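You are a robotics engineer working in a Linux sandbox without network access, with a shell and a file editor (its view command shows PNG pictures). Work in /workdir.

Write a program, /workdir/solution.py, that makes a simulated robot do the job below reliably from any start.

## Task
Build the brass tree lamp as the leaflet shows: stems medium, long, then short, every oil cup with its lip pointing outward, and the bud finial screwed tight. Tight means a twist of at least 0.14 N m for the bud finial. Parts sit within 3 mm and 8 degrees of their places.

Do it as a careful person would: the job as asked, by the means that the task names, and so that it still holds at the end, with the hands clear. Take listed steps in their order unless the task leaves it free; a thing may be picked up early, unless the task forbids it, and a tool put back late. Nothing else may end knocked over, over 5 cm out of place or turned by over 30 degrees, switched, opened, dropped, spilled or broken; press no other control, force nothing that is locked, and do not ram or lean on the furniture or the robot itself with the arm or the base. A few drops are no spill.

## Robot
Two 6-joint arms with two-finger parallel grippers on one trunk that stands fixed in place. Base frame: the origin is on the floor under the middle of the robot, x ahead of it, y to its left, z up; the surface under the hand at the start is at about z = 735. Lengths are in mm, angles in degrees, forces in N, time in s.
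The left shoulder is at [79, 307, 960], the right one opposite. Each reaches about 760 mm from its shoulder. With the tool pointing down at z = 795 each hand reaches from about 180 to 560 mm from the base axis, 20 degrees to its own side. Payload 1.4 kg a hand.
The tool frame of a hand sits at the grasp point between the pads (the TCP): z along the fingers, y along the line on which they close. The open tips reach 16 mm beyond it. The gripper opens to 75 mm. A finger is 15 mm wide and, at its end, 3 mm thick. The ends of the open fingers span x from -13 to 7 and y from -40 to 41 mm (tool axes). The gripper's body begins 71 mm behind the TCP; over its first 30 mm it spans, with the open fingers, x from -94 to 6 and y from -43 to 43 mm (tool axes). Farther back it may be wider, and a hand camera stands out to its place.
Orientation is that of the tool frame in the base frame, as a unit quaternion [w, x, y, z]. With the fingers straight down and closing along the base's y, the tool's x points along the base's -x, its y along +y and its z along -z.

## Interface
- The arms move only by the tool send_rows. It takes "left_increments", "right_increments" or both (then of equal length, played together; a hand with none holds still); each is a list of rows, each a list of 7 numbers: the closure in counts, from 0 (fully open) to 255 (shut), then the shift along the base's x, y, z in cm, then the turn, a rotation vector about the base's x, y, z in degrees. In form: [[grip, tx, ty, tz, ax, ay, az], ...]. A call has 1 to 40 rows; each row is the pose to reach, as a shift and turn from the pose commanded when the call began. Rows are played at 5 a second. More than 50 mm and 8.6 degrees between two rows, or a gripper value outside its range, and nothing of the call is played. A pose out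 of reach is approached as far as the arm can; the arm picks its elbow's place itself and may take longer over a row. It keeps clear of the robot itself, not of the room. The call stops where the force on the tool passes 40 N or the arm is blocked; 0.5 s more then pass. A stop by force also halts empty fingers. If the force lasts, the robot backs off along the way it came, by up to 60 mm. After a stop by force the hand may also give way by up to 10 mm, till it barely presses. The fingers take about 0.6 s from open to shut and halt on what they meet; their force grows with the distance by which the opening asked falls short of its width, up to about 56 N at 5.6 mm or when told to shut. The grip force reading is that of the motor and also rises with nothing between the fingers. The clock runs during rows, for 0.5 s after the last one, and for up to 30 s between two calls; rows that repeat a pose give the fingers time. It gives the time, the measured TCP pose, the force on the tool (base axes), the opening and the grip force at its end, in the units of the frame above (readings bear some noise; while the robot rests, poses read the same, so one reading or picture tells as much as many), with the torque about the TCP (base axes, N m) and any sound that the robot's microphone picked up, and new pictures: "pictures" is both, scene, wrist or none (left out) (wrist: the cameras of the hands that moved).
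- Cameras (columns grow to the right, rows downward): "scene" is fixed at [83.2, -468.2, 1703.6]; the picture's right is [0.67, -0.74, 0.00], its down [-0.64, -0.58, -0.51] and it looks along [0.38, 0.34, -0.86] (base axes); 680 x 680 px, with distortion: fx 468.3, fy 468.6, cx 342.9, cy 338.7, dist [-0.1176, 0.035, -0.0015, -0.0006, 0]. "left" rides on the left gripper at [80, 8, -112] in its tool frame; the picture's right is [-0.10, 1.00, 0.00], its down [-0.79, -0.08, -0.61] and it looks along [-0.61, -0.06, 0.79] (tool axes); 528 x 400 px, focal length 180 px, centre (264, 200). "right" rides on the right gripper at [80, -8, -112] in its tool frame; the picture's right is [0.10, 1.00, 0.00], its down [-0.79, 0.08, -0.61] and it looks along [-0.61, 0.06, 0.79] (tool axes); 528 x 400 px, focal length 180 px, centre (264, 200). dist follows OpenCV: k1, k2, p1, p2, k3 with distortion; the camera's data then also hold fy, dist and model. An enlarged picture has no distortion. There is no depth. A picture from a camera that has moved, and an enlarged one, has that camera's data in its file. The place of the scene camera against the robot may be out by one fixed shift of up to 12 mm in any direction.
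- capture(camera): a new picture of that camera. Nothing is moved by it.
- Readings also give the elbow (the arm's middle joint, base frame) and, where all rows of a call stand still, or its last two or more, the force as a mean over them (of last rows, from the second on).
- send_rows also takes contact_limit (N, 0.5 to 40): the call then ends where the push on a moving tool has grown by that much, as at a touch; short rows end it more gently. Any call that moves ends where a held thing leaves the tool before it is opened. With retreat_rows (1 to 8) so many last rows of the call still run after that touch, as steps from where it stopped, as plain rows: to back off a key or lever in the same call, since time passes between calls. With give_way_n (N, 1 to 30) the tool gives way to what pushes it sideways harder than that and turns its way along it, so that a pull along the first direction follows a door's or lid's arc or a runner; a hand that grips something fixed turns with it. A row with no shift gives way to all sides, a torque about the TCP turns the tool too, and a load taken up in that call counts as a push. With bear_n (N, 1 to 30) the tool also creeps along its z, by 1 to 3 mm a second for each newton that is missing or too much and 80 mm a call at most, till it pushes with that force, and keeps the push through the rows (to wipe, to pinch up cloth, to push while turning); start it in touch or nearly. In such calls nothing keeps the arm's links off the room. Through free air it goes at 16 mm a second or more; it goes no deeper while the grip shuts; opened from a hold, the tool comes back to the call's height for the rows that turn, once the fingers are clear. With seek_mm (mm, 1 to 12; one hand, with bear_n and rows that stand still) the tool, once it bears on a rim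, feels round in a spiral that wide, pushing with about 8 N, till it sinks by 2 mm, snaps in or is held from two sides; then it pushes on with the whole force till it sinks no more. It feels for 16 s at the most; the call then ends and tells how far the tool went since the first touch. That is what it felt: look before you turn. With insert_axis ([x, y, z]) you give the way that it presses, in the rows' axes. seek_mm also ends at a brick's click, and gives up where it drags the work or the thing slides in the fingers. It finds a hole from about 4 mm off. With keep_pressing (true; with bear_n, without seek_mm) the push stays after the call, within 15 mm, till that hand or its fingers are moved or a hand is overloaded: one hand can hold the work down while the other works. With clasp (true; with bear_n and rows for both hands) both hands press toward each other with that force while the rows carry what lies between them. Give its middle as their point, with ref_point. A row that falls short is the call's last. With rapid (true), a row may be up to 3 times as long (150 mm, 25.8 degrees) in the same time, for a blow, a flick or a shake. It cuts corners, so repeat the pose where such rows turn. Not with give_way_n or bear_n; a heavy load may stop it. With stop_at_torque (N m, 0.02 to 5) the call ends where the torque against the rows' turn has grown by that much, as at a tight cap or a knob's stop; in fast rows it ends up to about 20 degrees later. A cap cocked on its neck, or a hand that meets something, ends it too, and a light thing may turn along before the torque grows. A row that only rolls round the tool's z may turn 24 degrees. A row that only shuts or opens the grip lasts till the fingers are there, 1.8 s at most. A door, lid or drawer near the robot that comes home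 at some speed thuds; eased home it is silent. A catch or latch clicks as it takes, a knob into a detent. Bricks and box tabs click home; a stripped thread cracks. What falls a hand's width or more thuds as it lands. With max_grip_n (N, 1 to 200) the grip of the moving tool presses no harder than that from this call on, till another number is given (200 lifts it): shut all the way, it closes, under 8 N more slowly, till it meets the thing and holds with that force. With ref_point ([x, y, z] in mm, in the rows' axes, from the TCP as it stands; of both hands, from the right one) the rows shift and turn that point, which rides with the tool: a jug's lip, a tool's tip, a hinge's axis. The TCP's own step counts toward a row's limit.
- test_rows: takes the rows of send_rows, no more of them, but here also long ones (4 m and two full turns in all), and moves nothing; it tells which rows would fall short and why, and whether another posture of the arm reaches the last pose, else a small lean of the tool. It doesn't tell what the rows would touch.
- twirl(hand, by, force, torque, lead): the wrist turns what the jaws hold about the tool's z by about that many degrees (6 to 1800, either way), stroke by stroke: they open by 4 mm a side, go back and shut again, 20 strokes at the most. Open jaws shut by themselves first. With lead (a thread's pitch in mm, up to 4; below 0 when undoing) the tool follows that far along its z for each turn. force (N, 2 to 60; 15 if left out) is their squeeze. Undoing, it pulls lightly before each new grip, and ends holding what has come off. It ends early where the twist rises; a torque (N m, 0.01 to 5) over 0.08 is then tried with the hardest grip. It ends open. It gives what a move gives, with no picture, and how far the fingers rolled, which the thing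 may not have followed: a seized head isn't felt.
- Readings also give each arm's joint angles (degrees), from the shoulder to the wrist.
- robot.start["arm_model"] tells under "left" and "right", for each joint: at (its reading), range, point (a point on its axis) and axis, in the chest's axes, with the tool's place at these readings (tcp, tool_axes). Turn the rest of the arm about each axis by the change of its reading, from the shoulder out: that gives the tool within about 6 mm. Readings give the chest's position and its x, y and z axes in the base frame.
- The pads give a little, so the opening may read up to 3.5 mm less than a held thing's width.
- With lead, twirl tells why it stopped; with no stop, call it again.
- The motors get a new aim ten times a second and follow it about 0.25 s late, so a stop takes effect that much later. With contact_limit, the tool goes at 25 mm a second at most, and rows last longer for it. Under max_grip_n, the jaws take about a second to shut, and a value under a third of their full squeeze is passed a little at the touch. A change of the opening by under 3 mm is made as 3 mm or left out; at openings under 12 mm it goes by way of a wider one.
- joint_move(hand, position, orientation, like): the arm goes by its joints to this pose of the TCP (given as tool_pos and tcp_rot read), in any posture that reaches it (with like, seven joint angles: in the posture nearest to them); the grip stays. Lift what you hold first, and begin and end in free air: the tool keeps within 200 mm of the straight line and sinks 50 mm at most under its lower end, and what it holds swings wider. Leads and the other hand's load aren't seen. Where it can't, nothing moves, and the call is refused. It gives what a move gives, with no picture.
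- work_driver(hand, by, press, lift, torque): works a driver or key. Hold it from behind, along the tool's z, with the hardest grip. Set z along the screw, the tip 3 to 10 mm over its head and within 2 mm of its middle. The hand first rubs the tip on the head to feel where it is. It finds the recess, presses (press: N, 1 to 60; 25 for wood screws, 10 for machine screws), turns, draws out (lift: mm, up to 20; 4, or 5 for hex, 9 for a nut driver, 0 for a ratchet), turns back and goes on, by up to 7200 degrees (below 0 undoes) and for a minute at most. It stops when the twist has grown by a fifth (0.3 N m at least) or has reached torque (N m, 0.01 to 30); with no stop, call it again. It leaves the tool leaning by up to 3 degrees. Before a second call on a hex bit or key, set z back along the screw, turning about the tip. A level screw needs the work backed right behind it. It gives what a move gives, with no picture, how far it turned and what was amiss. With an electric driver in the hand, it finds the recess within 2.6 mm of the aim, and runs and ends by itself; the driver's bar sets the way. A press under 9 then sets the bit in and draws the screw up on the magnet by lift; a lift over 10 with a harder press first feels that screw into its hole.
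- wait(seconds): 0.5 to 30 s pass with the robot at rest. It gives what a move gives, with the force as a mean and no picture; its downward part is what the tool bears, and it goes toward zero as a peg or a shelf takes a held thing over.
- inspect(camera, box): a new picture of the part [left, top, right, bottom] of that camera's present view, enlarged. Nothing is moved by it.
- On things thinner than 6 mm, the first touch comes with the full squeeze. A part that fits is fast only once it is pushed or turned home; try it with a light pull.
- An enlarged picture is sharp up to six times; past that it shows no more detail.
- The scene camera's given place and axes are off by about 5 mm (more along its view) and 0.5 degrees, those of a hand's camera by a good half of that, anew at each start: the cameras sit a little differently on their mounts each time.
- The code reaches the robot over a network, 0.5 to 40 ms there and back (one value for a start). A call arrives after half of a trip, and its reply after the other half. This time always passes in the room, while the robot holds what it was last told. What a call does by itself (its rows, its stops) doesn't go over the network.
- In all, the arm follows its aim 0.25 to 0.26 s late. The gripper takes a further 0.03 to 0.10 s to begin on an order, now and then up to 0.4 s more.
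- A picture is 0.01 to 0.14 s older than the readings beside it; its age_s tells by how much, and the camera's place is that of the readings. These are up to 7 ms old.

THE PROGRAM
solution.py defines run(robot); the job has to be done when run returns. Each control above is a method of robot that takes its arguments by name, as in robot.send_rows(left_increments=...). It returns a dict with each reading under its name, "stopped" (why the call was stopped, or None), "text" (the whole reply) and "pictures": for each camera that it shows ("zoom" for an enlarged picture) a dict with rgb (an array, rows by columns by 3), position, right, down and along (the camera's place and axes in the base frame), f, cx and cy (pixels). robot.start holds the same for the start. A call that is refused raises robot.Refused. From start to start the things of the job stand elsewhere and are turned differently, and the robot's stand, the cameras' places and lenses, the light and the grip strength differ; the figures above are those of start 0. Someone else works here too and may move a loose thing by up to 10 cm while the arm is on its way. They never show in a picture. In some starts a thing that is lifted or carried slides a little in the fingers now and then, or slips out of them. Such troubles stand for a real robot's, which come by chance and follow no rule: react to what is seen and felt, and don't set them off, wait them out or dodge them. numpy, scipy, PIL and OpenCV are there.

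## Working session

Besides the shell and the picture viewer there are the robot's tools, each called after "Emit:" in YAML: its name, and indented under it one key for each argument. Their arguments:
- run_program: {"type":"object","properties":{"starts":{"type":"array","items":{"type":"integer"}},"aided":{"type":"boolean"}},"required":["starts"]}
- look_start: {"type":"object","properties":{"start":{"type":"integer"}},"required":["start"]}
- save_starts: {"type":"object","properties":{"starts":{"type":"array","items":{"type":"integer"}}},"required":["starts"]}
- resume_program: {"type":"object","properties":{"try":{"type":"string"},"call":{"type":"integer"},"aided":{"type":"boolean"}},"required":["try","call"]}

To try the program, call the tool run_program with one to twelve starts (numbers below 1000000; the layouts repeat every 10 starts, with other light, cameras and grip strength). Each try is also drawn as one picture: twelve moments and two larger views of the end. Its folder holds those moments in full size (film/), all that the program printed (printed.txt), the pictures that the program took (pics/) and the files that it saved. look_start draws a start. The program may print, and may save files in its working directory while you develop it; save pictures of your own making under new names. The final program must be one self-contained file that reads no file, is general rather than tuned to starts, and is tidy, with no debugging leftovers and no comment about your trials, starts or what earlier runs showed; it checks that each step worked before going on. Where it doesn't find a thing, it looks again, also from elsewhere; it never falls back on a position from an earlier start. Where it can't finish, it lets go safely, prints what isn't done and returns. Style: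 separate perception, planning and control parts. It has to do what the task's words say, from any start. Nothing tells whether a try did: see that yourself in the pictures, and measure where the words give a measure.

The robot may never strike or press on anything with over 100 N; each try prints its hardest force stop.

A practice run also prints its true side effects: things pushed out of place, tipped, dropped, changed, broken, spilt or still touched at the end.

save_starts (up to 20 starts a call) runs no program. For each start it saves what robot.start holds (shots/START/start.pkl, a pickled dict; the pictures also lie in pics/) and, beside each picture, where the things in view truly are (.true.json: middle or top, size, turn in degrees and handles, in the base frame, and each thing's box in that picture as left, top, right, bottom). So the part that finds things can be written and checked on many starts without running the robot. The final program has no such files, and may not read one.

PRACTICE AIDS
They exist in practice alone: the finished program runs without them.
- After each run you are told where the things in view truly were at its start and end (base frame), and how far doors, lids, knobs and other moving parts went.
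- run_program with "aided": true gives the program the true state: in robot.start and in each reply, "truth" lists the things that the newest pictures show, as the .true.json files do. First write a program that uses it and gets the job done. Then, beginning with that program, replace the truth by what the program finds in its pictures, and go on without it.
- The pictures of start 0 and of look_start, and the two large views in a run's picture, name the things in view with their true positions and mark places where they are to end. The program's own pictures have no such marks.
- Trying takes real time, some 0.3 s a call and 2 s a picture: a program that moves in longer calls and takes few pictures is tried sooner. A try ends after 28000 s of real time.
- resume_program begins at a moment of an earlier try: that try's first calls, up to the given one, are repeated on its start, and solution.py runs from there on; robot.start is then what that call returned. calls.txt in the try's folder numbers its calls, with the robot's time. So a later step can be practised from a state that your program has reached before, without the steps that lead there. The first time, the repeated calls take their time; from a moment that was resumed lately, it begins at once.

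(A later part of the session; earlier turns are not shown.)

```bash
cd /workdir; cat dev/src/e_control.py dev/src/f_job.py
```

```text
# ======================================================================================
# Control: one arm with its gripper and camera
# ======================================================================================

ROWS_PER_SECOND = 5


class Setback(Exception):
    """A step did not work out; the job looks again and goes on from what it finds."""


def camera_pose(shot):
    axes = np.array([shot["right"], shot["down"], shot["along"]]).T
    return make_pose(Rotation.from_matrix(axes).as_matrix(), shot["position"])


class Arm:
    """Plays paths of joints as rows, works the gripper and takes pictures."""

    def __init__(self, robot, side):
        self.robot, self.side, self.reply = robot, side, robot.start
        self.commanded = self.read_pose
        self.read_mount = invert(self.commanded) @ camera_pose(robot.start["pictures"][side])
        shoulder = np.r_[robot.start["arm_model"][side]["point"][0][:2], robot.start["chest position"][2]]
        self.model = ArmModel(shoulder, self.read_mount)
        self.closure, self.squeeze = 0.0, 200.0
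        self.held = self.in_hand = self.taken_from = None

    def reading(self, name):
        return np.asarray(self.reply[f"{self.side}_{name}"], float)

    @property
    def read_pose(self):
        return make_pose(Rotation.from_quat(np.roll(self.reading("tcp_rot"), -1)).as_matrix(), self.reading("tool_pos"))

    @property
    def joints(self):
        return self.model.read_joints(self.read_pose)

    @property
    def aim(self):
        return self.model.read_joints(self.commanded)

    @property
    def tool(self):
        return self.model.tool(self.joints)

    @property
    def opening(self):
        return float(self.reading("gripper_width"))

    @property
    def load(self):
        """The held part, where it is thought to be."""
        return Body.of(self.held, self.tool @ self.in_hand)

    def shells(self, joints):
        shells = self.model.shells(joints, self.opening)
        return shells + [(shells[0][0] @ self.in_hand, self.held.shell)] if self.held else shells

    @property
    def lag(self):
        """The twist from the aim to the tool. The joints are soft, so it tells of loads and touches."""
        return twist_between(self.commanded, self.read_pose)

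    def play(self, rows_of_joints, **options):
        """Sends one row for each posture; gives why the robot stopped early, or None."""
        poses = self.model.read_pose(np.asarray(rows_of_joints))
        for first in range(0, len(poses), 40):
            batch = poses[first:first + 40]
            twists = twist_between(self.commanded, batch)
            rows = np.c_[np.full(len(twists), self.closure), twists[:, 3:] / 10, twists[:, :3]]
            try:
                self.reply = self.robot.send_rows(**{f"{self.side}_increments": rows.tolist()}, pictures="none",
                                                  max_grip_n=self.squeeze, **options)
            except self.robot.Refused as refusal:
                raise Setback(f"the robot refused a move: {refusal}") from refusal
            stopped = self.reply["stopped"] or ("out of reach" if "out of reach" in self.reply["text"] else None)
            self.commanded = self.read_pose if stopped else batch[-1]
            if self.held and (self.opening < 10 or "left the tool" in (stopped or "")):
                kind, self.held = self.held, None
                raise Setback(f"the {kind.name} slipped out of the fingers")
            if stopped:
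                return stopped
        return None

    def trust_reading(self):
        """With an empty hand in free air, a lag means that the robot aims elsewhere than was reckoned."""
        if not self.held and (norm(self.lag[3:]) > 2.8 or norm(self.lag[:3]) > 0.9):
            self.commanded = nudge(self.commanded, 0.8 * self.lag)

    def follow(self, path, speed=170.0, **options):
        """Moves along a path of joints at that speed (mm/s), easing in and out."""
        dense = np.vstack([np.linspace(a, b, int(np.abs(a - b).max()) + 2) for a, b in zip(path, path[1:])])
        poses = self.model.read_pose(dense)
        steps = twist_between(poses[:-1], poses[1:])
        turns = np.maximum(norm(steps[:, :3]), np.abs(np.diff(dense, axis=0)).max(1) * 0.8)
        effort = np.r_[0, np.cumsum(np.maximum(norm(steps[:, 3:]) * ROWS_PER_SECOND / speed, turns / 7.8) + 1e-9)]
        count = int(effort[-1]) + 2
        pace = np.minimum(np.minimum(np.arange(count) + 0.5, np.arange(count)[::-1] + 0.5), 1.0)
        marks = np.cumsum(pace) / pace.sum() * effort[-1]
        return self.play(np.stack([np.interp(marks, effort, column) for column in dense.T], 1), **options)

    def _move_through(self, path, speed, **options):
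        if self.model.leeway(path).min() < min(self.model.leeway(path[0]), 0) - 0.5:
            raise Setback("a pose is out of reach")
        return self.follow(path, speed, **options)

    def aim_at(self, tool, speed, **options):
        """Moves the aim of the tool to a pose in a straight line."""
        return self._move_through(straight_path(self.model, self.model.tool(self.aim), tool), speed, **options)

    def slide(self, tool, speed=90.0, **options):
        """Moves the tool to a pose in a straight line; the arm's droop under a load is made up for."""
        droop = twist_between(self.model.tool(self.aim), self.tool) if self.held else np.zeros(6)
        return self.aim_at(nudge(tool, -droop), speed, **options)

    def shift_aim(self, twist, speed):
        return self.aim_at(nudge(self.model.tool(self.aim), twist), speed)

    def push(self, way, speed):
        """Moves the aim along a way; gives how far the tool came along it."""
        start = self.tool
        self.shift_aim(np.r_[0, 0, 0, way], speed)
        return (self.tool - start)[:3, 3] @ way / norm(way)

    def swing(self, point, angle, sink=0.0, **options):
        """Turns the aim about the upright line through the point, and lowers it on the way."""
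        shares = np.linspace(0, 1, int(abs(angle) / 3) + 2)
        tools = shift(0.0, 0.0, -sink * shares) @ turn_about(point, angle * shares) @ self.model.tool(self.aim)
        return self._move_through(self.model.joints_for(tools), 90.0, **options)

    def relax(self):
        """Hands the load over to what it rests on, so that the hand will not spring up when it opens."""
        self.aim_at(self.tool, 25.0)
        if norm(self.lag[3:]) > 2:
            self.aim_at(self.tool, 25.0)

    def set_opening(self, opening):
        """The fingers go to this opening during the next move."""
        self.closure = float(np.clip(255 * (1 - opening / MAX_OPENING), 0, 255))

    def open(self, opening):
        self.set_opening(opening)
        self.held = None
        self.play([self.aim] * 2)

    def shut(self, squeeze):
        self.closure, self.squeeze = 255.0, squeeze
        self.play([self.aim] * 3)

    def shoot(self, window=None):
        """A picture of the whole view or of a window in it, as (rgb, focal length, centre, joints)."""
        if window is None:
            shot = self.robot.capture(camera=self.side)["pictures"][self.side]
        else:
            shot = self.robot.inspect(camera=self.side, box=[int(edge) for edge in window])["pictures"]["zoom"]
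        joints = self.model.read_joints(camera_pose(shot) @ invert(self.read_mount))
        return np.asarray(shot["rgb"]), shot["f"], (shot["cx"] - 0.5, shot["cy"] - 0.5), joints


# ======================================================================================
# The job: looking, handling and building
# ======================================================================================

VIEW_SIZE, VIEW_FOCAL = np.array([528, 400]), 180.0
CARRY_SQUEEZE = 25.0
SCREW_SQUEEZE = 45.0
SCREW_OPENING = 44.0
SEATING_TORQUE = 0.15
TIGHT_LAG = 2.1
MOST_TRIES = 10
TRAVEL_FLOOR = 800.0
ROOMY_WAYS = [(45.0, 0), (30.0, 0)]
TIGHT_WAYS = [(30.0, 40), (20.0, 40), (12.0, 60)]
HOVER_GAP = 10.0
IN_HAND_SPREAD = (3, 3, 3, 1.5, 1.5, 1.5)


class Workshop:
    """Both arms and the scene: moves the arms through free air and keeps the scene up to date."""

    def __init__(self, robot):
        self.arms = self.builder, self.helper = Arm(robot, "right"), Arm(robot, "left")
        self.scene = Scene()
        self.last_seen = np.array([480.0, 0.0, BOARD_Z])
        self.false_alarms = []

    def other(self, arm):
        return self.helper if arm is self.builder else self.builder

    @property
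    def loads(self):
        return [arm.load for arm in self.arms if arm.held]

    def brass(self, *but):
        """All the brass that is known, but for these bodies."""
        return [body for body in self.scene.lamp + self.scene.loose if body not in but]

    def missing(self):
        """The kinds of the parts whose places are not known."""
        kinds = list(KIT)
        for body in self.scene.fitted + self.scene.loose + self.loads:
            kinds.remove(body.kind)
        return kinds

    def lose(self, part):
        """Notes that a loose part has to be looked for again."""
        self.scene.loose.remove(part)
        self.last_seen = part.middle

    def other_clusters(self, arm):
        other = self.other(arm)
        return [clustered(np.vstack([apply(pose, shell.points) for pose, shell in other.shells(other.joints)]), 60.0)]

    def follow_free_way(self, arm, goal, attempts):
        """Takes the arm to a posture, by the first of the attempts (room, scatter) that finds a way; tells if one did."""
        for room, scatter in attempts:
            obstacles = self.scene.obstacles(floor=TRAVEL_FLOOR - room / 2, others=self.other_clusters(arm))
            path = plan_travel(arm.model, obstacles, arm.aim, goal, arm.shells, room, scatter)
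            if path is not None:
                stopped = arm.follow(path)
                if stopped:
                    raise Setback(f"the {arm.side} arm stopped on its way: {stopped}")
                arm.trust_reading()
                return True
        return False

    def reaches(self, arm, goal, beside_other=False):
        """The same, with the other arm making way if it has to, unless the arm is to work beside it."""
        if arm.model.leeway(goal) < 0:
            return False
        room = Obstacles([], self.other_clusters(arm)[0]).clearance(arm.shells(goal[None]), 60.0)[0]
        if room < 60 and not beside_other:
            self.park(self.other(arm))
        if self.follow_free_way(arm, goal, ROOMY_WAYS):
            return True
        if not beside_other:
            self.park(self.other(arm))
        return self.follow_free_way(arm, goal, TIGHT_WAYS)

    def travel(self, arm, tool):
        if not self.reaches(arm, arm.model.joints_for(tool)):
            raise Setback(f"no free way for the {arm.side} arm")

    def park(self, arm):
        goal = np.array([15.0 if arm is self.helper else -25.0, -15, 95, 65, 0, 0])
        if np.abs(arm.aim - goal).max() > 3:
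            self.follow_free_way(arm, goal, ROOMY_WAYS + TIGHT_WAYS)

    def withdraw(self, arm):
        """Backs the open hand off what it has let go."""
        arm.slide(shift(clear_way(arm.model, self.scene.obstacles(), arm.tool, arm.opening)) @ arm.tool)

    def view(self, arm, target, azimuth, pitch, distance, roll=None, beside_other=False):
        """Brings the arm's camera to bear on the target; tells whether it could."""
        others = self.other_clusters(arm) if beside_other else []
        toward = (arm.model.shoulder - self.other(arm).model.shoulder)[:3, 3] / 20
        obstacles = self.scene.obstacles(floor=TRAVEL_FLOOR + 15, others=others + [other + toward for other in others])
        goal = plan_view(arm.model, obstacles, arm.aim, target, azimuth, pitch, distance, roll)
        return goal is not None and self.reaches(arm, goal, beside_other)

    def picture(self, arm, points=None, spread=FIXED):
        """A picture that frames the points, or of the whole view."""
        window = None
        if points is not None:
            local = apply(invert(arm.model.camera(arm.joints)), points)
            pixels = (VIEW_SIZE / 2 + VIEW_FOCAL * local[:, :2] / np.maximum(local[:, 2:], 20)).clip(0, VIEW_SIZE)
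            size = np.round(VIEW_SIZE * np.clip(((np.ptp(pixels, axis=0) + 24) / VIEW_SIZE).max(), 0.25, 0.6))
            corner = np.round((pixels.max(0) + pixels.min(0) - size) / 2).clip(0, VIEW_SIZE - size)
            window = np.r_[corner, corner + size]
        rgb, focal, centre, joints = arm.shoot(window)
        other = self.other(arm)
        hand = [item for item in hand_shells(arm.model.tool(joints), arm.opening) if item[1] is not CAMERA]
        picture = Picture(rgb, focal, centre, Body([], arm.model.camera(joints), spread),
                          hand, other.model.shells(other.joints, other.opening), self.scene.ledges)
        picture.joints = joints
        return picture

    def find_mount(self, arm):
        """Measures where the camera sits against the fingers."""
        best = 0.0
        for y, azimuth in ((-40, 0), (-100, -30), (40, 30)):
            tool = shift(300, arm.model.shoulder[1, 3] + y, 900) @ tool_attitude(azimuth, -12.0)
            self.travel(arm, tool)
            rgb, focal, centre, _ = arm.shoot((172, 140, 356, 280))
            picture = Picture(rgb, focal, centre, Body([], arm.read_mount, (0.2, 0.2, 0.2, 3, 3, 3)))
            match = find_mount(picture, arm.opening)
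            if match > best:
                best, arm.model.mount = match, picture.eye.pose
            if best > 0.8:
                break

    def learn_posture(self, arm, board=None):
        """Measures where the arm's camera truly is, against the boards and the foot, and refines its model.

        board: one that is to be searched for first, because the model may still be far out. Gives the picture.
        """
        picture = self.picture(arm, spread=(2.5,) * 3 + (15,) * 3 if board else (0.6,) * 3 + (4,) * 3)
        if board:
            found = find_board(picture, 2 * board.pieces[0].max(0)[:2], board.pose[1, 3])
            if found is None:
                return picture
            picture.eye.pose = board.pose @ invert(found) @ picture.eye.pose
        scene = self.scene
        marks = scene.boards + [Body.of(FOOT, foot.pose, (0, 0, 0, 1.5, 1.5, 0)) for foot in scene.lamp[:1]]
        fit([picture], marks, (10, 8, 6, 4, 3, 2, 2) if board else (4, 3, 2, 2), scene.fitted + scene.loose + self.loads)
        if max(mark.match for mark in marks) > 0.55:
            arm.model.learn(picture.joints, picture.eye.pose, picture.eye.covariance)
        if scene.foot and arm is self.builder and min(marks[0].match, marks[-1].match) > 0.6:
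            scene.move_lamp((marks[-1].pose - scene.foot.pose)[:3, 3] / 2)
        return picture

    def mind_strays(self, picture):
        """Notes brass that no known part accounts for, so that the arms keep off it till it is examined."""
        scene = self.scene
        unseen = picture.mask([scene.leaflet]) | picture.screened()
        unseen |= cv2.dilate(picture.mask(self.brass() + self.loads), np.ones((15, 15), np.uint8))
        for blob in brass_blobs(picture, unseen, [], scene.zone):
            log('STRAY', blob.spot, 'area %.0f cut %.1f scale %.2f' % (blob.area, blob.cut, blob.scale))  #dbg
            noted = [stray.mean(0) for stray in scene.strays] + self.false_alarms
            steep = angle_between(picture.eye.pose[:3, 3] - blob.spot, UP) < 62
            if steep and blob.area > 600 and blob.scale > 0.55 and all(norm((blob.spot - spot)[:2]) > 35 for spot in noted):
                points = np.vstack([picture.on_plane(blob.pixels, BOARD_Z + height) for height in (5, 15, 25)])
                scene.strays.append(thinned(points, 6.0))
                show('stray', picture, self.brass())  #dbg

    def examine_strays(self):
        while self.scene.strays:
            spot = self.scene.strays[-1].mean(0)
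            if not self.examine(spot, 150):
                self.false_alarms.append(spot)
            self.scene.strays.pop()

    def measure_board(self, arm, size, near_y, eye_spread):
        """Finds a board for the first time."""
        for azimuth, pitch in ((0, 25), (25, 30), (-25, 30), (0, 40)):
            target = np.array([480.0, near_y, BOARD_Z])
            if self.view(arm, target, bearing(target - arm.model.shoulder[:3, 3]) + azimuth, pitch, 430):
                picture = self.picture(arm, spread=eye_spread)
                found = find_board(picture, size, near_y)
                if found is not None:
                    board = board_body(size, found, (0, 0, 4, 20, 20, 0))
                    fit([picture], [board] + self.scene.boards, (12, 10, 8, 6, 4, 3, 2, 2), self.scene.lamp)
                    if board.match > 0.5:
                        return board_body(size, board.pose)
        raise Setback("a board is not to be seen")

    def calibrate(self, arm, board):
        """Looks at the board from several sides, to learn how far the arm's readings are out."""
        for azimuth, pitch, distance, roll in ((0, 25, 430, 0), (-30, 35, 420, 45), (-25, 50, 380, -30),
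                                               (0, 55, 400, 0), (30, 50, 380, 30), (35, 30, 420, -45)):
            if self.view(arm, board.pose[:3, 3], azimuth, pitch, distance, roll):
                self.learn_posture(arm, board)
        if len(arm.model.sightings) < 4:
            raise Setback(f"the {arm.side} camera does not see its board well")

    def find_foot(self):
        """Finds the lamp foot on the work board, or finds it again."""
        scene, arm = self.scene, self.builder
        start = scene.foot.pose if scene.foot else scene.work_board.pose @ shift(0, 50, 0)
        for azimuth in (0, -30, 30):
            if self.view(arm, start[:3, 3], azimuth, 40, 400):
                picture = self.picture(arm)
                foot = Body.of(FOOT, start, (0, 0, 0, 20, 20, 0))
                foot.pose = shift(board_shift(picture, foot, 110)) @ foot.pose
                clutter = [Body.of(part.kind, foot.pose @ invert(start) @ part.pose) for part in scene.fitted]
                fit([picture], [foot], (6, 4, 3), clutter)
                fit([self.picture(arm, foot.points)], [foot], (8, 5, 3, 3), clutter)
                if foot.match > 0.55:
                    scene.foot = scene.foot or Body.of(FOOT, foot.pose)
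                    scene.move_lamp((foot.pose - scene.foot.pose)[:3, 3])
                    return
        raise Setback("the lamp foot is not to be seen")

    def get_bearings(self):
        scene, builder, helper = self.scene, self.builder, self.helper
        scene.work_board = scene.parts_board = scene.foot = None
        self.find_mount(builder)
        self.find_mount(helper)
        scene.work_board = self.measure_board(builder, WORK_BOARD, builder.model.shoulder[1, 3], (2, 2, 0.5, 5, 5, 12))
        self.calibrate(builder, scene.work_board)
        self.find_foot()
        self.park(helper)
        scene.parts_board = self.measure_board(builder, PARTS_BOARD, scene.work_board.pose[1, 3] + 560, (0.2,) * 3 + (1.0,) * 3)
        self.calibrate(helper, scene.parts_board)

    def identify(self, pictures):
        """Looks in the pictures for the parts that are missing."""
        scene, wanted = self.scene, self.missing()
        if not wanted:
            return []
        found = find_parts(pictures, wanted, self.brass() + self.loads, [scene.leaflet], scene.support, scene.zone)
        scene.loose += found
        return found

    def arm_for(self, point):
        return self.helper if point[1] > self.scene.parts_board.pose[1, 3] - 230 else self.builder

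    def glance(self, point, azimuth, pitch, distance, radius):
        """A picture, if one can be had, of what lies within the radius round a point."""
        arm = self.arm_for(point)
        if not self.view(arm, point, bearing(point - arm.model.shoulder[:3, 3]) + azimuth, pitch, distance):
            return []
        self.learn_posture(arm)
        return [self.picture(arm, ring(radius, 0, 12) + point)]

    def survey(self):
        """Looks over both boards and round them."""
        scene = self.scene
        for board, looks in ((scene.parts_board, [(-30, -90, -15), (-30, 70, 20), (-120, 0, 0)]),
                             (scene.work_board, [(-70, 60, -10), (-50, -130, 20), (70, -150, -15), (100, -20, -25), (90, 110, 20)])):
            self.identify([picture for x, y, azimuth in looks
                           for picture in self.glance((board.pose @ shift(x, y, 0))[:3, 3], azimuth, 22, 340, 150)])

    def examine(self, point, radius):
        """Looks afresh, from two sides, at what lies round a point; gives the parts that it newly finds."""
        pictures = [picture for azimuth in (-35, 35) for picture in self.glance(point, azimuth, 28, 170 + radius, radius)]
        self.forget_absent(pictures)
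        return self.identify(pictures)

    def confirm(self, part):
        """Looks closely at a part that was found from afar."""
        self.scene.loose.remove(part)
        self.examine(part.middle, part.kind.radius + 20)
        if part.kind in self.missing() and all(norm(part.middle - other.middle) > 22 for other in self.scene.loose):
            self.scene.loose.append(part)

    def forget_absent(self, pictures):
        """Drops the loose parts that the pictures show not to be in their places."""
        for part in list(self.scene.loose):
            others = self.brass(part) + self.loads
            views = [picture for picture in pictures if picture.clear_view(part, others) > 0.7]
            if views and max(measured(view, part, 8, resting_spread(part.pose), others).match for view in views) < 0.45:
                self.scene.loose.remove(part)

    def search(self, kind):
        """Looks where a part was last seen, then farther and farther off, till none of that kind is missing."""
        near = np.r_[self.last_seen[:2], BOARD_Z]
        spots = apply(self.scene.work_board.pose, box((-130, 90), np.arange(-260, 700, 170), [0]))
        for spot in [near] + sorted(spots, key=lambda spot: norm(spot - near)):
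            if kind in self.missing():
                for part in self.examine(spot, 150):
                    if part in self.scene.loose:
                        self.confirm(part)
```

```bash
cd /workdir; sed -n 1,300p dev/src/g_build.py
```

```text
class Handling:
    """Takes loose parts and sets them down."""

    def __init__(self, shop):
        self.shop, self.scene = shop, shop.scene

    def sees(self, arm, part, radius):
        """Measures a loose part from where the arm is; tells whether it lies within the radius."""
        picture = self.shop.picture(arm, np.vstack([part.points + way for way in ring(radius, 0, 4)]))
        seen = measured(picture, part, radius, resting_spread(part.pose, 2.0), self.shop.brass(part), radius > 8)
        log('look', part.kind.name, '%.2f' % seen.match, twist_between(part.pose, seen.pose))  #dbg
        if seen.match > 0.55:
            part.pose = seen.pose
        return seen.match > 0.55

    def look_in_hand(self, arm):
        """Measures how the held part sits in the fingers."""
        load = arm.load
        picture = self.shop.picture(arm, np.vstack([load.points, load.points - 8 * UP]))
        load.pose = picture.eye.pose @ invert(arm.model.mount) @ arm.in_hand
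        seen = measured(picture, load, 10, IN_HAND_SPREAD, self.shop.brass())
        in_hand = arm.model.mount @ invert(picture.eye.pose) @ seen.pose
        log('in hand', load.kind.name, '%.2f' % seen.match, twist_between(arm.in_hand, in_hand), 'width %.1f' % arm.opening)  #dbg
        if seen.match > 0.45:
            arm.in_hand = in_hand

    def above_ground(self, tool, opening):
        """The tool pose, lifted a little if its fingertips would graze the table or a board."""
        tips = np.vstack([apply(tool @ finger, np.vstack(FINGER_SECTIONS[:2])) for finger in finger_poses(opening)])
        return shift(0, 0, np.clip(max(self.scene.support(tip) + 2 - tip[2] for tip in tips), 0, 4)) @ tool

    def take(self, move):
        """Takes a loose part and lifts it."""
        arm, part, shop = move.arm, move.part, self.shop
        kind, height = part.kind, hover_height(part.pose)
        shop.last_seen = part.middle
        arm.set_opening(move.opening)
        shop.travel(arm, raised(part.pose @ move.grasp, height))
        overview = shop.learn_posture(arm)
        if not self.sees(arm, part, 15):
            shop.lose(part)
            raise Setback(f"the {kind.name} is not where it was")
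        shop.mind_strays(overview)
        obstacles = self.scene.obstacles(part)
        if best_placing(arm.model, obstacles, part.pose[None], invert(move.grasp), move.opening, [height]) is None:
            raise Setback(f"the {kind.name} needs another grasp")
        above = shift(0, 0, kind.radius + 8 if not kind.reach else 35)
        arm.slide(above @ part.pose @ move.grasp)
        if not self.sees(arm, part, 5):
            shop.lose(part)
            raise Setback(f"the {kind.name} is not under the hand")
        tool = self.above_ground(part.pose @ move.grasp, move.opening)
        arm.slide(above @ tool)
        if arm.slide(tool, speed=40, contact_limit=14) and norm(arm.tool[:3, 3] - tool[:3, 3]) > 5:
            raise Setback(f"the fingers met something on the way to the {kind.name}")
        in_hand = invert(arm.tool) @ part.pose
        arm.shut(CARRY_SQUEEZE)
        log('gripped', kind.name, 'width %.1f of %.1f' % (arm.opening, move.width), twist_between(tool, arm.tool))  #dbg
        if abs(arm.opening - move.width) > 5:
            shop.lose(part)
            arm.open(move.opening)
            raise Setback(f"the fingers did not close on the {kind.name}")
        self.scene.loose.remove(part)
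        off_centre = apply(in_hand @ move.grasp, GRIP_POINT[None])[0, 1]
        arm.held, arm.in_hand, arm.taken_from = kind, shift(0, -off_centre, 0) @ in_hand, part.pose
        arm.slide(raised(arm.tool, height))
        self.look_in_hand(arm)

    def set_down(self, arm, poses, falls=False):
        """Stands or lays the held part at the handiest of the poses; gives it, unless it falls over there."""
        kind, opening, shop = arm.held, min(arm.opening + 16, MAX_OPENING), self.shop
        pose = best_placing(arm.model, self.scene.obstacles(), poses, arm.in_hand, opening)
        if pose is None:
            raise Setback(f"no way to set the {kind.name} down")
        shop.travel(arm, raised(pose @ invert(arm.in_hand), HOVER_Z))
        shop.mind_strays(shop.learn_posture(arm))
        if any(cdist(stray, apply(pose, kind.points)).min() < 5 for stray in self.scene.strays) or \
                best_placing(arm.model, self.scene.obstacles(), pose[None], arm.in_hand, opening) is None:
            raise Setback(f"the spot for the {kind.name} is not free")
        for height in (45, 14):
            tool = shift(0, 0, height) @ pose @ invert(arm.in_hand)
            if arm.slide(tool) or norm((arm.tool - tool)[:3, 3]) > 6:
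                raise Setback(f"something is in the way of the {kind.name}")
        self.look_in_hand(arm)
        pose = nearest_equal(kind, pose, arm.load.pose)
        arm.slide(shift(0, 0, 8) @ pose @ invert(arm.in_hand), speed=40)
        arm.slide(shift(0, 0, -1) @ pose @ invert(arm.in_hand), speed=20)
        arm.relax()
        show_now(self.shop, arm, 'down')  #dbg
        part = Body.of(kind, pose)
        arm.open(opening)
        arm.slide(raised(arm.tool, HOVER_Z))
        if falls:
            self.shop.last_seen = part.middle
            return None
        self.scene.loose.append(part)
        self.sees(arm, part, 12)
        return part

    def put_down(self, arm):
        """Gets rid of the held part at any free spot, upright if that can be."""
        kind, obstacles = arm.held, self.scene.obstacles()
        spots = list(itertools.islice(free_spots(self.scene, obstacles, kind, [arm], 25), 4))
        for attitude in (np.eye(4), turn("y", 180.0 * kind.reversible), arm.taken_from) if spots else ():
            poses = np.concatenate([resting_at(kind, turn("z", AROUND) @ attitude, spot) for spot in spots])
            if best_placing(arm.model, obstacles, poses, arm.in_hand, arm.opening + 16) is not None:
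                return self.set_down(arm, poses)
        return self.set_down(arm, arm.taken_from[None])

    def fetch(self, parts, goal_costs, early=False):
        """Brings the handiest of the parts toward the builder's hand, by way of stops; tells whether it is there.

        early: the part is only to be brought to a stop.
        """
        name, shop = parts[0].kind.name, self.shop
        for _ in range(4):
            moves = [plan_move(self.scene, part, goal_costs, shop.builder, shop.helper, early) for part in parts]
            move = min(filter(None, moves), key=lambda move: move.cost, default=None)
            if move is None:
                for part in parts:
                    shop.lose(part)
                raise Setback(f"no way to take the {name}")
            log('MOVE', describe(move, move.part))  #dbg
            self.scene.failed_grasps.append(move.part.pose @ move.grasp)
            self.take(move)
            self.scene.failed_grasps.pop()
            if move.stop is None:
                return True
            parts = [self.set_down(move.arm, move.part.kind.equals(move.stop), move.falls)]
            if early or move.falls:
                return False
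        raise Setback(f"the {name} does not come to stand")


class Fitting:
    """Puts the part that the builder holds in its place on the lamp, and checks it there."""

    def __init__(self, shop, handling):
        self.shop, self.scene, self.handling = shop, shop.scene, handling
        self.builder, self.helper = shop.builder, shop.helper
        self.side_view = False
        self.unchecked = None

    def watch(self, target):
        """Brings the helper's camera to look across the builder's line of sight."""
        sight = bearing(target - self.builder.model.camera(self.builder.joints)[:3, 3])
        across = np.clip(wrap(sight + 160, 180) - 70, -110, -30)
        self.side_view = self.shop.view(self.helper, target, across, 50, 260, beside_other=True)

    def sight(self, base, place, part=None):
        """Measures a part, or else the held one, and the base that it goes on, as the builder's camera sees them."""
        builder, shop = self.builder, self.shop
        points = np.vstack([(part or builder.load).points, ring(30, -35, 8) + (base.pose @ place)[:3, 3]])
        pictures = [shop.picture(builder, points)]
        tool = pictures[0].eye.pose @ invert(builder.model.mount)
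        seen = Body.of(base.kind, base.pose, (1.5, 1.5, 4, 3, 3, 2) if base.kind.reach else (0.4, 0.4, 3, 3, 3, 2))
        stems = [stem for stem in self.scene.fitted if base.kind is FOOT and stem.kind.reversible and stem is not part]
        seen.pieces = seen.pieces + [apply(invert(base.pose) @ stem.pose, piece) for stem in stems for piece in stem.pieces]
        clutter = shop.brass(base, part, *stems)
        if part is None:
            load = Body.of(builder.held, tool @ builder.in_hand, IN_HAND_SPREAD)
        else:
            load = Body.of(part.kind, part.pose, (3, 3, 6, 3, 3, 2))
        way = shift(image_shift(pictures[0], seen, 8, clutter + [load]))
        seen.pose, load.pose = way @ seen.pose, way @ load.pose if part else load.pose
        fit(pictures, [load, seen], (12, 8, 5), clutter)
        if part and part.kind.folds:
            load.pose = load.pose @ best_turn(pictures, load, clutter + [seen])
        if self.side_view:
            pictures.append(shop.picture(self.helper, points, (0.3, 0.3, 0.3, 5, 5, 5)))
            align_side_view(pictures[1], seen, load, pictures[0].eye, clutter)
        fit(pictures, [load, seen], (8, 6, 4, 3, 3), clutter)
        if part is None:
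            log('sight %.2f %.2f' % (load.match, seen.match), twist_between(builder.in_hand, invert(tool) @ load.pose))  #dbg
            builder.in_hand = invert(tool) @ load.pose
        return load, seen

    def line_up(self, base, place):
        """Steers the held part to the place by sight; gives the base as it was seen."""
        builder, kind = self.builder, self.builder.held
        for tolerance in (0, 1.0, 1.3, 1.6, 2.0, 2.5):
            load, seen = self.sight(base, place)
            if min(load.match, seen.match) < 0.35:
                raise Setback(f"the {kind.name} and its place are not to be seen")
            goal = seen.pose @ place
            if not kind.folds:
                goal = shift(goal[:3, 3] - load.pose[:3, 3]) @ aligned(load.pose, goal[:3, 2])
            error = twist_between(load.pose, goal)
            log('line up', error, 'base', twist_between(base.pose, seen.pose))  #dbg
            step = error * (0.6 if tolerance else 1.0)
            step[5] *= not tolerance or abs(error[5]) > 3
            tool = nudge(builder.load.pose, step) @ invert(builder.in_hand)
            builder.shift_aim(twist_between(builder.tool, tool), 15)
            if norm(error[3:5]) < tolerance and norm(error[:3]) < 1.5 * tolerance:
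                return seen
        raise Setback(f"the {kind.name} does not line up")

    def insert(self, base, place, depth, slack):
        """Lines the held part up at a place, given in the frame of the base, and lowers it by the depth.

        It may fall short of that by the slack. Gives the base as it was seen.
        """
        builder, goal = self.builder, base.pose @ place
        self.shop.travel(builder, shift(0, 0, 22) @ goal @ invert(builder.in_hand))
        self.handling.look_in_hand(builder)
        builder.slide(shift(0, 0, 6) @ goal @ invert(builder.in_hand), 40)
        self.watch(goal[:3, 3])
        for _ in range(3):
            seen = self.line_up(base, place)
            down = -seen.pose[:3, 2]
            way = depth + (seen.pose @ place - builder.load.pose)[:3, 3] @ down
            went = builder.push(down * (way + 1), 18)
            log('inserted %.1f of %.1f' % (went, way))  #dbg
            show_now(self.shop, builder, 'entered')  #dbg
            if went > way - slack:
                return seen
            builder.push(-down * (way + 1), 30)
        raise Setback(f"the {builder.held.name} does not go into its place")

    def over_rod(self, kind):
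        """The heights through which the hand lowers a part down the rod."""
        top = self.scene.foot.pose[2, 3] + ROD_HEIGHT + kind.grip_height
        return [top + 30, top - 20, top - 70]

    def start_on_rod(self, depth, slack):
        """Brings the held part by the depth over the rod's end; gives the way down the rod."""
        builder, scene, kind = self.builder, self.scene, self.builder.held
        seat = best_placing(builder.model, scene.obstacles(), kind.equals(scene.seat(kind)), builder.in_hand,
                            builder.opening + 16, self.over_rod(kind))
        if seat is None:
            raise Setback(f"the {kind.name} does not sit well in the fingers")
        if seat[2, 2] < 0:
            seat, builder.in_hand = seat @ kind.flip, builder.in_hand @ kind.flip
        place = invert(scene.foot.pose) @ seat
        place[2, 3] = ROD_HEIGHT + HOVER_GAP
        self.unchecked = scene.foot, Body.of(kind, scene.seat(kind))
        if kind is FINIAL:
            self.unchecked[1].pose = scene.foot.pose @ shift(0, 0, ROD_HEIGHT - depth)
        return -self.insert(scene.foot, place, HOVER_GAP + depth, slack).pose[:3, 2]

    def release(self):
        """Lets the held part go in its place, backs off and checks it."""
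        base, part = self.unchecked
        self.builder.relax()
        show_now(self.shop, self.builder, 'seated')  #dbg
        self.builder.open(self.builder.opening + 16)
        self.scene.fitted.append(part)
        self.shop.withdraw(self.builder)
        if not self.check(base, part):
            raise Setback(f"the {part.kind.name} did not stay in its place")

    def thread(self):
        """Slides the held stem or crown down the rod."""
        builder, seat = self.builder, self.scene.seat(self.builder.held)
        down = self.start_on_rod(14, 4.0)
        for short, speed in ((16, 50), (4, 18)):
            builder.push(down * max(builder.load.pose[2, 3] - seat[2, 3] - short, 1), speed)
        self.release()

    def seat_cup(self, crown, socket):
        """Lowers the held cup into the socket; if the crown has crept round, the cup brings it back."""
        builder, scene, place = self.builder, self.scene, invert(crown.pose) @ socket
        if best_placing(builder.model, scene.obstacles(), socket[None], builder.in_hand, builder.opening + 16,
                        [hover_height(socket)]) is None:
            raise Setback("the cup does not sit well in the fingers")
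        self.unchecked = crown, Body.of(CUP, socket)
        depth = SOCKET_RIM - SOCKET_FLOOR + 6
        seen = self.insert(crown, shift(0, 0, depth) @ place, depth, 2.7)
        back = wrap(bearing(scene.seat(crown.kind)[:3, 0]) - bearing(seen.pose[:3, 0]), 360 / crown.kind.folds)
        back = np.clip(back, -20, 20) if abs(back) > 3 else 0.0
        log('crown back', back)  #dbg
        if back:
            builder.swing(seen.pose[:3, 3], back)
        scene.move_crown(crown, (turn("z", back) @ seen.pose)[:3, :3])
        self.unchecked[1].pose = crown.pose @ place
        self.release()

    def sightings(self, base, part, from_here):
        """The poses of a part on the lamp, measured against its base, from one side after the other."""
        builder, place = self.builder, invert(base.pose) @ part.pose
        outward = bearing(part.middle - builder.model.shoulder[:3, 3])
        for azimuth in [None] * from_here + [0, 45, -45]:
            if azimuth is not None:
                self.side_view = False
                if not self.shop.view(builder, part.middle, outward + azimuth, 35 if part.kind is CUP else 50, 190):
                    continue
            seen, under = self.sight(base, place, part)
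            log('CHECK', part.kind.name, '%.2f %.2f' % (seen.match, under.match), twist_between(place, invert(under.pose) @ seen.pose), 'base', twist_between(base.pose, under.pose))  #dbg
            if seen.match > 0.55:
                yield base.pose @ invert(under.pose) @ seen.pose if under.match > 0.5 else seen.pose

    def check(self, base, part, from_here=True):
        """Tells whether a fitted part sits well. One that does not counts as loose or, if unseen, as missing."""
        scene, pose = self.scene, None
        for pose in self.sightings(base, part, from_here):
            if sits_well(part, pose):
                if part.kind.reach:
                    scene.move_crown(part, pose[:3, :3])
                self.unchecked = None
                return True
```

```bash
cd /workdir; sed -n 300,560p dev/src/g_build.py; cat dev/src/y_debug.py
```

```text
                return True
        scene.fitted.remove(part)
        self.shop.last_seen, self.unchecked = part.middle, None
        if pose is not None and part.kind is CUP:
            scene.loose.append(Body.of(CUP, pose))
        return False

    def review(self):
        """After a setback at the lamp: finds the foot again, and looks whether the part has dropped into its place."""
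        base, part = self.unchecked
        offset = invert(base.pose) @ part.pose
        self.shop.find_foot()
        part.pose = base.pose @ offset
        if part not in self.scene.fitted and part.kind in self.shop.missing():
            self.scene.fitted.append(part)
        if part in self.scene.fitted:
            self.check(base, part, from_here=False)
        self.unchecked = None


class Screwing:
    """Screws the finial down the rod, stroke by stroke."""

    def __init__(self, shop, fitting):
        self.shop, self.scene, self.builder, self.fitting = shop, shop.scene, shop.builder, fitting
        self.idle_lags = []

    def start(self):
        """Sets the held finial on the rod's end, turns it back, and then forward till the thread has taken."""
        builder, fitting = self.builder, self.fitting
        fitting.start_on_rod(THREAD_LEAD_IN, 3.0)
        fitting.side_view = False
        self.shop.park(self.shop.helper)
        builder.push(-UP, 18)
        point = builder.load.pose[:3, 3]
        forward, back = turning_range(builder.model, self.scene.obstacles(), builder.tool, point, builder.opening + 16)
        log('first stroke', forward, back)  #dbg
        builder.swing(point, back)
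        builder.swing(point, -min(back - forward, back + 45, 120), 0.5)
        fitting.release()

    def grip(self, finial, tool):
        """Swings the open hand round the finial to that pose and grips; gives the gap left under the finial."""
        builder, stem = self.builder, self.scene.on_rod(SHORT)
        builder.swing(finial.pose[:3, 3], wrap(bearing(tool[:3, 1]) - bearing(builder.tool[:3, 1])))
        seen, under = self.fitting.sight(stem, invert(stem.pose) @ finial.pose, finial)
        if seen.match < 0.4:
            self.fitting.unchecked = self.scene.foot, finial
            raise Setback("the finial is not to be seen on the rod")
        way = (seen.pose - finial.pose)[:3, 3]
        builder.slide(shift(way) @ tool, 30)
        builder.shut(SCREW_SQUEEZE)
        if abs(builder.opening - FINIAL.grip_width) > 4:
            raise Setback("the fingers did not close on the finial")
        finial.pose = shift(way) @ finial.pose
        log('grip %.2f %.2f' % (seen.match, under.match), way, 'gap %.1f' % (seen.pose[2, 3] - under.pose[2, 3] - SHORT.height), 'z %.1f' % seen.pose[2, 3], 'w %.1f' % builder.opening)  #dbg
        return seen.pose[2, 3] - under.pose[2, 3] - SHORT.height

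    def stroke(self, finial, angle):
        """Turns the gripped finial clockwise by the angle; tells whether a rising twist stopped that."""
        builder, sink = self.builder, THREAD_PITCH * angle / 360
        stopped = builder.swing(finial.pose[:3, 3], -angle, sink + 0.4, stop_at_torque=SEATING_TORQUE)
        log('stroke', angle, stopped and 'STOP', builder.lag, builder.reading('moment'))  #dbg
        if stopped and "torque" not in stopped:
            raise Setback(f"the hand stopped in a stroke: {stopped}")
        if not stopped:
            self.idle_lags.append(builder.lag[2])
        return bool(stopped)

    def pull_tight(self, finial, angle):
        """Turns on in small steps till the soft wrist trails by as much as a tight finial makes it; tells if it did."""
        builder, idle = self.builder, np.median(self.idle_lags or [0.5])
        for _ in range(int(min(angle, 72) / 3)):
            builder.swing(finial.pose[:3, 3], -3.0)
            log('  twist', builder.lag, builder.reading('moment'), 'w %.1f' % builder.opening)  #dbg
            if builder.lag[2] - idle > TIGHT_LAG:
                return True
        return False

    def tighten(self):
        builder, finial = self.builder, self.scene.on_rod(FINIAL)
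        obstacles, stiff = self.scene.obstacles(finial), False
        self.fitting.side_view = False
        self.shop.park(self.shop.helper)
        tool, angle = plan_stroke(builder.model, obstacles, finial, SCREW_OPENING)
        if angle < 30:
            raise Setback("there is no room to turn the finial")
        midway = turn_about(finial.pose[:3, 3], -angle / 2) @ tool
        builder.set_opening(SCREW_OPENING + 10)
        self.shop.travel(builder, shift(clear_way(builder.model, obstacles, midway, SCREW_OPENING)) @ midway)
        builder.slide(midway, 60)
        for _ in range(int(360 * 10 / angle)):
            tool, angle = plan_stroke(builder.model, obstacles, finial, SCREW_OPENING, tool)
            gap, tight = self.grip(finial, tool), False
            checkpoint(self.assembly, 'stroke')  #dbg
            if not stiff:
                stiff = self.stroke(finial, angle)
            elif gap < 3.5:
                tight, stiff = self.pull_tight(finial, angle), False
            else:
                stiff = self.back_off(finial, angle)
            builder.open(SCREW_OPENING)
            if tight:
                builder.swing(finial.pose[:3, 3], wrap(bearing(midway[:3, 1]) - bearing(builder.tool[:3, 1])))
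                self.shop.withdraw(self.builder)
                return
        raise Setback("the finial does not come tight")

    def back_off(self, finial, angle):
        """Undoes a finial that binds before it is down, as one does that has started askew."""
        builder, point = self.builder, finial.pose[:3, 3]
        for _ in range(2):
            builder.open(SCREW_OPENING)
            builder.swing(point, -angle)
            builder.shut(SCREW_SQUEEZE)
            builder.swing(point, angle, -THREAD_PITCH * angle / 360)
        return False


class Assembly:
    """Goes through the leaflet's steps, and picks up the thread after each setback."""

    def __init__(self, robot):
        self.shop = Workshop(robot)
        self.scene, self.builder = self.shop.scene, self.shop.builder
        self.handling = Handling(self.shop)
        self.fitting = Fitting(self.shop, self.handling)
        self.screwing = Screwing(self.shop, self.fitting)
        self.screwing.assembly = self  #dbg
        self.surveyed = self.tight = self.checked = False

    def look_round(self):
        self.shop.get_bearings()
        self.shop.survey()
        self.surveyed = True

    def loose(self, kind):
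        """The loose parts of a kind; missing ones are searched for first."""
        self.shop.search(kind)
        parts = [part for part in self.scene.loose if part.kind is kind]
        if not parts:
            raise Setback(f"no {kind.name} is to be found")
        return parts

    def rod_costs(self, kind):
        scene = self.scene
        return fitting_costs(self.builder.model, scene.obstacles(), kind, scene.seat(kind), self.fitting.over_rod(kind))

    def clear_behind(self):
        """Brings forward the parts to which the growing lamp would bar the way."""
        for kind in STACK[2:]:
            part = self.loose(kind)[0]
            if self.shop.arm_for(part.middle) is self.builder:
                now, later = (picking_costs(self.builder.model, scene.obstacles(part), part)[0].min()
                              for scene in (self.scene, self.scene.finished()))
                log('behind', part.kind.name, now, later)  #dbg
                if later > now + 2:
                    self.handling.fetch([part], self.rod_costs(kind), early=True)

    def stack(self, kind):
        if kind is LOWER_CROWN:
            self.clear_behind()
        if self.handling.fetch(self.loose(kind), self.rod_costs(kind)):
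            (self.screwing.start if kind is FINIAL else self.fitting.thread)()

    def hang_cup(self, crown):
        """Fills the farthest free socket; a cup that sits badly in one is set right first."""
        scene, cups = self.scene, self.loose(CUP)
        free = [socket for socket, cup in zip(sockets_of(crown), scene.cups_on(crown)) if cup is None]
        socket = max(free, key=lambda socket: norm(socket[:3, 3] - self.builder.model.shoulder[:3, 3]))
        for stray, near in itertools.product(cups, free):
            if norm(stray.middle - near[:3, 3]) < 40:
                socket, cups = near, [stray]
        costs = fitting_costs(self.builder.model, scene.obstacles(cups[0]), CUP, socket, [hover_height(socket)])
        if self.handling.fetch(cups, costs):
            self.fitting.seat_cup(crown, socket)

    def tighten(self):
        self.screwing.tighten()
        self.tight = True

    def check_cups(self):
        """Looks once more at every cup of the finished lamp."""
        crowns = [self.scene.on_rod(kind) for kind in CROWN_YAW]
        cups = [(crown, cup) for crown in crowns for cup in self.scene.cups_on(crown)]
        self.checked = all([self.fitting.check(crown, cup, from_here=False) for crown, cup in cups])

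    def steps_left(self):
        """The steps that are not done, in their order, as (description, action)."""
        if not self.surveyed:
            yield "finding the parts", self.look_round
        for kind in STACK:
            part = self.scene.on_rod(kind)
            if part is None:
                yield f"fitting the {kind.name}", functools.partial(self.stack, kind)
            for _ in range(self.scene.cups_on(part).count(None) if part else kind.folds):
                yield f"setting a cup on the {kind.name}", functools.partial(self.hang_cup, part)
        if not self.tight:
            yield "tightening the finial", self.tighten
        if not self.checked:
            yield "checking the cups", self.check_cups

    def free_hands(self):
        """Brings both hands, empty, into free air. A part that is on the rod already is let go there."""
        shop, scene = self.shop, self.scene
        for arm in shop.arms:
            if arm.closure == 255 and (not arm.held or scene.round_rod(arm.load)):
                shop.last_seen = arm.tool[:3, 3]
                arm.open(arm.opening + 16)
            if grip_z(arm.tool) < HOVER_Z - 5 and not scene.near_rod(arm.tool[:3, 3]):
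                arm.slide(raised(arm.tool, HOVER_Z))
            elif not arm.held and scene.obstacles().clearance(arm.shells(arm.joints[None]))[0] < 10:
                shop.withdraw(arm)
            if arm.held:
                self.handling.put_down(arm)

    def build(self):
        """Works till the lamp is done, or till many tries in a row bring it no farther."""
        fewest, tries = np.inf, 0
        while steps := list(self.steps_left()):
            fewest, tries = min(fewest, len(steps)), 0 if len(steps) < fewest else tries + 1
            if tries > MOST_TRIES:
                return
            description, action = steps[0]
            checkpoint(self, description)  #dbg
            try:
                if self.surveyed:
                    self.free_hands()
                    self.shop.examine_strays()
                (self.fitting.review if self.fitting.unchecked else action)()
            except (Setback, ValueError) as setback:
                print(f"Setback in {description}: {setback}")
                log('SETBACK', setback, '' if isinstance(setback, Setback) else traceback.format_exc())  #dbg

    def leave(self):
        """Lets go of whatever is held and takes both hands away from the lamp."""
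        for action in (self.free_hands, self.free_hands, *(functools.partial(self.shop.park, arm) for arm in self.shop.arms)):
            try:
                action()
            except (Setback, ValueError) as setback:
                print(f"Setback in taking the hands away: {setback}")


def run(robot):
    robot = Spy(robot)  #dbg
    assembly = Assembly(robot)
    assembly = resumed(robot, assembly)  #dbg
    assembly.build()
    assembly.leave()
    undone = list(dict.fromkeys(description for description, _ in assembly.steps_left()))
    print("Not done: " + "; ".join(undone) if undone else "The lamp is built and the finial is tight.")
import pickle, time, os, sys, traceback
np.set_printoptions(precision=2, suppress=True, linewidth=170)
NAMES={'medium lamp stem':MEDIUM,'long lamp stem':LONG,'short lamp stem':SHORT,'four-armed crown':LOWER_CROWN,'three-armed crown':UPPER_CROWN,'brass oil cup':CUP,'bud finial':FINIAL,'lamp foot':FOOT}
class D:
    calls=0; t=0; n=0; shots=[]; truth={}; on=False
def log(*a):
    if D.on: print('[%d %.0fs c%.0f]'%(D.calls,D.t,time.process_time()),*a,file=open('log.txt','a'),flush=True)
class Spy:
    def __init__(s,robot): s.r=robot; s.start=robot.start; s.Refused=robot.Refused; D.on=True; s.note(robot.start)
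    def note(s,r):
        D.t=r.get('time',D.t)
        if r.get('truth'): D.truth=r['truth']
    def __getattr__(s,name):
        def call(**kw):
            r=getattr(s.r,name)(**kw); D.calls+=1; s.note(r)
            if r.get('stopped'): log('STOPPED',r['stopped'])
            if name not in('capture','inspect'): pickle.dump((D.calls,name,kw,{k:v for k,v in r.items() if k not in('pictures',)}),open('calls.pkl','ab'))
            extra=[l for l in r['text'].split('\n') if not l.startswith(('time:','left_','right_','chest','stopped')) and 'joints allow' not in l]
            if extra and name=='send_rows' and any(extra): log('TEXT',' / '.join(extra)[:300])
            return r
        return call
def overlay(p,bodies,clutter=()):
    im=p.rgb.copy()
    for b in bodies:
        pts,uv,n=p.outline(b,p.mask([*clutter,*[o for o in bodies if o is not b and o.colour=='brass']]))
        if not len(pts): continue
        off,w=p.edge_offsets(b.colour,uv,n,3)
        for (u,v),o,ww in zip(uv,off,w): cv2.circle(im,(int(round(u)),int(round(v))),1 if p.focal>250 else 0,(255,0,255) if abs(o)<1.5 and ww>.3 else (255,0,0),-1)
    return im
def show(tag,p,bodies,clutter=()):
    if not D.on: return
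    im=overlay(p,bodies,clutter); cv2.putText(im,'%d %s'%(D.calls,tag),(4,16),0,.5,(255,255,0),1)
    os.makedirs('dbg',exist_ok=True); D.n+=1; cv2.imwrite('dbg/%03d_%d_%s.jpg'%(D.n,D.calls,tag.split()[0]),im[...,::-1],[1,85])
_fit=fit
def fit(pictures,bodies,reaches,clutter=()):
    e0=[p.eye.pose for p in pictures]; _fit(pictures,bodies,reaches,clutter)
    if not D.on: return
    who=sys._getframe(1).f_code.co_name
    if who=='track': who=sys._getframe(3).f_code.co_name
    if who not in('explain_blob','<genexpr>') and reaches[-1]<=3:
        for p,e in zip(pictures,e0): show(who+' '+' '.join('%.2f'%b.match for b in bodies),p,bodies,clutter)
        if who in('learn_posture','find_mount','find_foot','measure_board'): log('  fit',who,np.array([b.match for b in bodies]),*[twist_between(e,p.eye.pose) for p,e in zip(pictures,e0) if max(p.eye.spread)>0])
_find=find_parts
def find_parts(pictures,wanted,known,*a):
    F=_find(pictures,wanted,known,*a)
    for p in pictures: show('find',p,F,known)
    for b in F: log('  found',b.kind.name,b.middle,'tilt %.0f yaw %.0f match %.2f'%(tilt_of(b.pose),bearing(b.pose[:3,0]),b.match))
    return F
def describe(m,part):
    u=invert(m.grasp)[:3,2]; T=part.pose@m.grasp
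    return '%s(%.0f,%.0f t%.0f) %s c%.0f a=%.0f%s wp=%.0f az=%.0f -> %s'%(part.kind.name,*part.middle[:2],tilt_of(part.pose),m.arm.side[0],m.cost,np.degrees(np.arctan2(-u[0],-u[2])),' END' if abs(u[1])>.9 else '',angle_between(T[:3,2],-UP),bearing(T[:3,1])-90,'goal' if m.stop is None else '(%.0f,%.0f t%.0f)'%(*m.stop[:2,3],tilt_of(m.stop)))
def show_now(shop,arm,tag):
    log(tag,'F',arm.reading('contact_force'),'M',arm.reading('moment'),'lag',arm.lag)
    show(tag,shop.picture(arm,ring(60,0,8)+arm.tool[:3,3]),shop.scene.lamp+shop.loads)

_play=Arm.play
def play(self,rows,**o):
    c=self.commanded; r=_play(self,rows,**o); want=self.model.read_pose(np.asarray(rows)[-1])
    if D.on: print('[%d %.0fs]'%(D.calls,D.t),self.side[0],len(rows),'lag',twist_between(want,self.read_pose),'F',self.reading('contact_force'),'M',self.reading('moment'),'w %.1f'%self.opening,'q',self.joints.round(),o or '',r or '',file=open('moves.txt','a'))
    return r
Arm.play=play
KINDS={k.name:k for k in KIT+[FOOT]}
class Pk(pickle.Pickler):
    def persistent_id(s,o):
        if isinstance(o,Kind): return 'K'+o.name
        if isinstance(o,Spy): return 'R'
        if isinstance(o,type) and o.__name__ in globals() and globals()[o.__name__] is o and o.__module__==Body.__module__: return 'C'+o.__name__
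    def reducer_override(s,o):
        if type(o).__module__==Body.__module__ and hasattr(o,'__dict__') and not isinstance(o,type) and not callable(o):
            return (object.__new__,(type(o),),{k:v for k,v in o.__dict__.items() if k!='reply'})
        return NotImplemented
def checkpoint(A,tag):
    log('==== CKPT',tag); os.makedirs('ck',exist_ok=True)
    try:
        with open('ck/%d.pkl'%D.calls,'wb') as f: Pk(f).dump(A)
    except Exception as e: log('ckpt failed',repr(e))
def restore(robot,path):
    class U(pickle.Unpickler):
        def persistent_load(s,i): return KINDS[i[1:]] if i[0]=='K' else robot if i=='R' else globals()[i[1:]]
    A=U(open(path,'rb')).load(); D.calls=int(os.path.basename(path)[:-4])
    r=robot.start if 'right_tool_pos' in robot.start else robot.wait(seconds=.5)
    for arm in (A.shop.builder,A.shop.helper): arm.reply=r
    return A
RESUME=None
def resumed(robot,A):
    return restore(robot,RESUME) if RESUME else A
```

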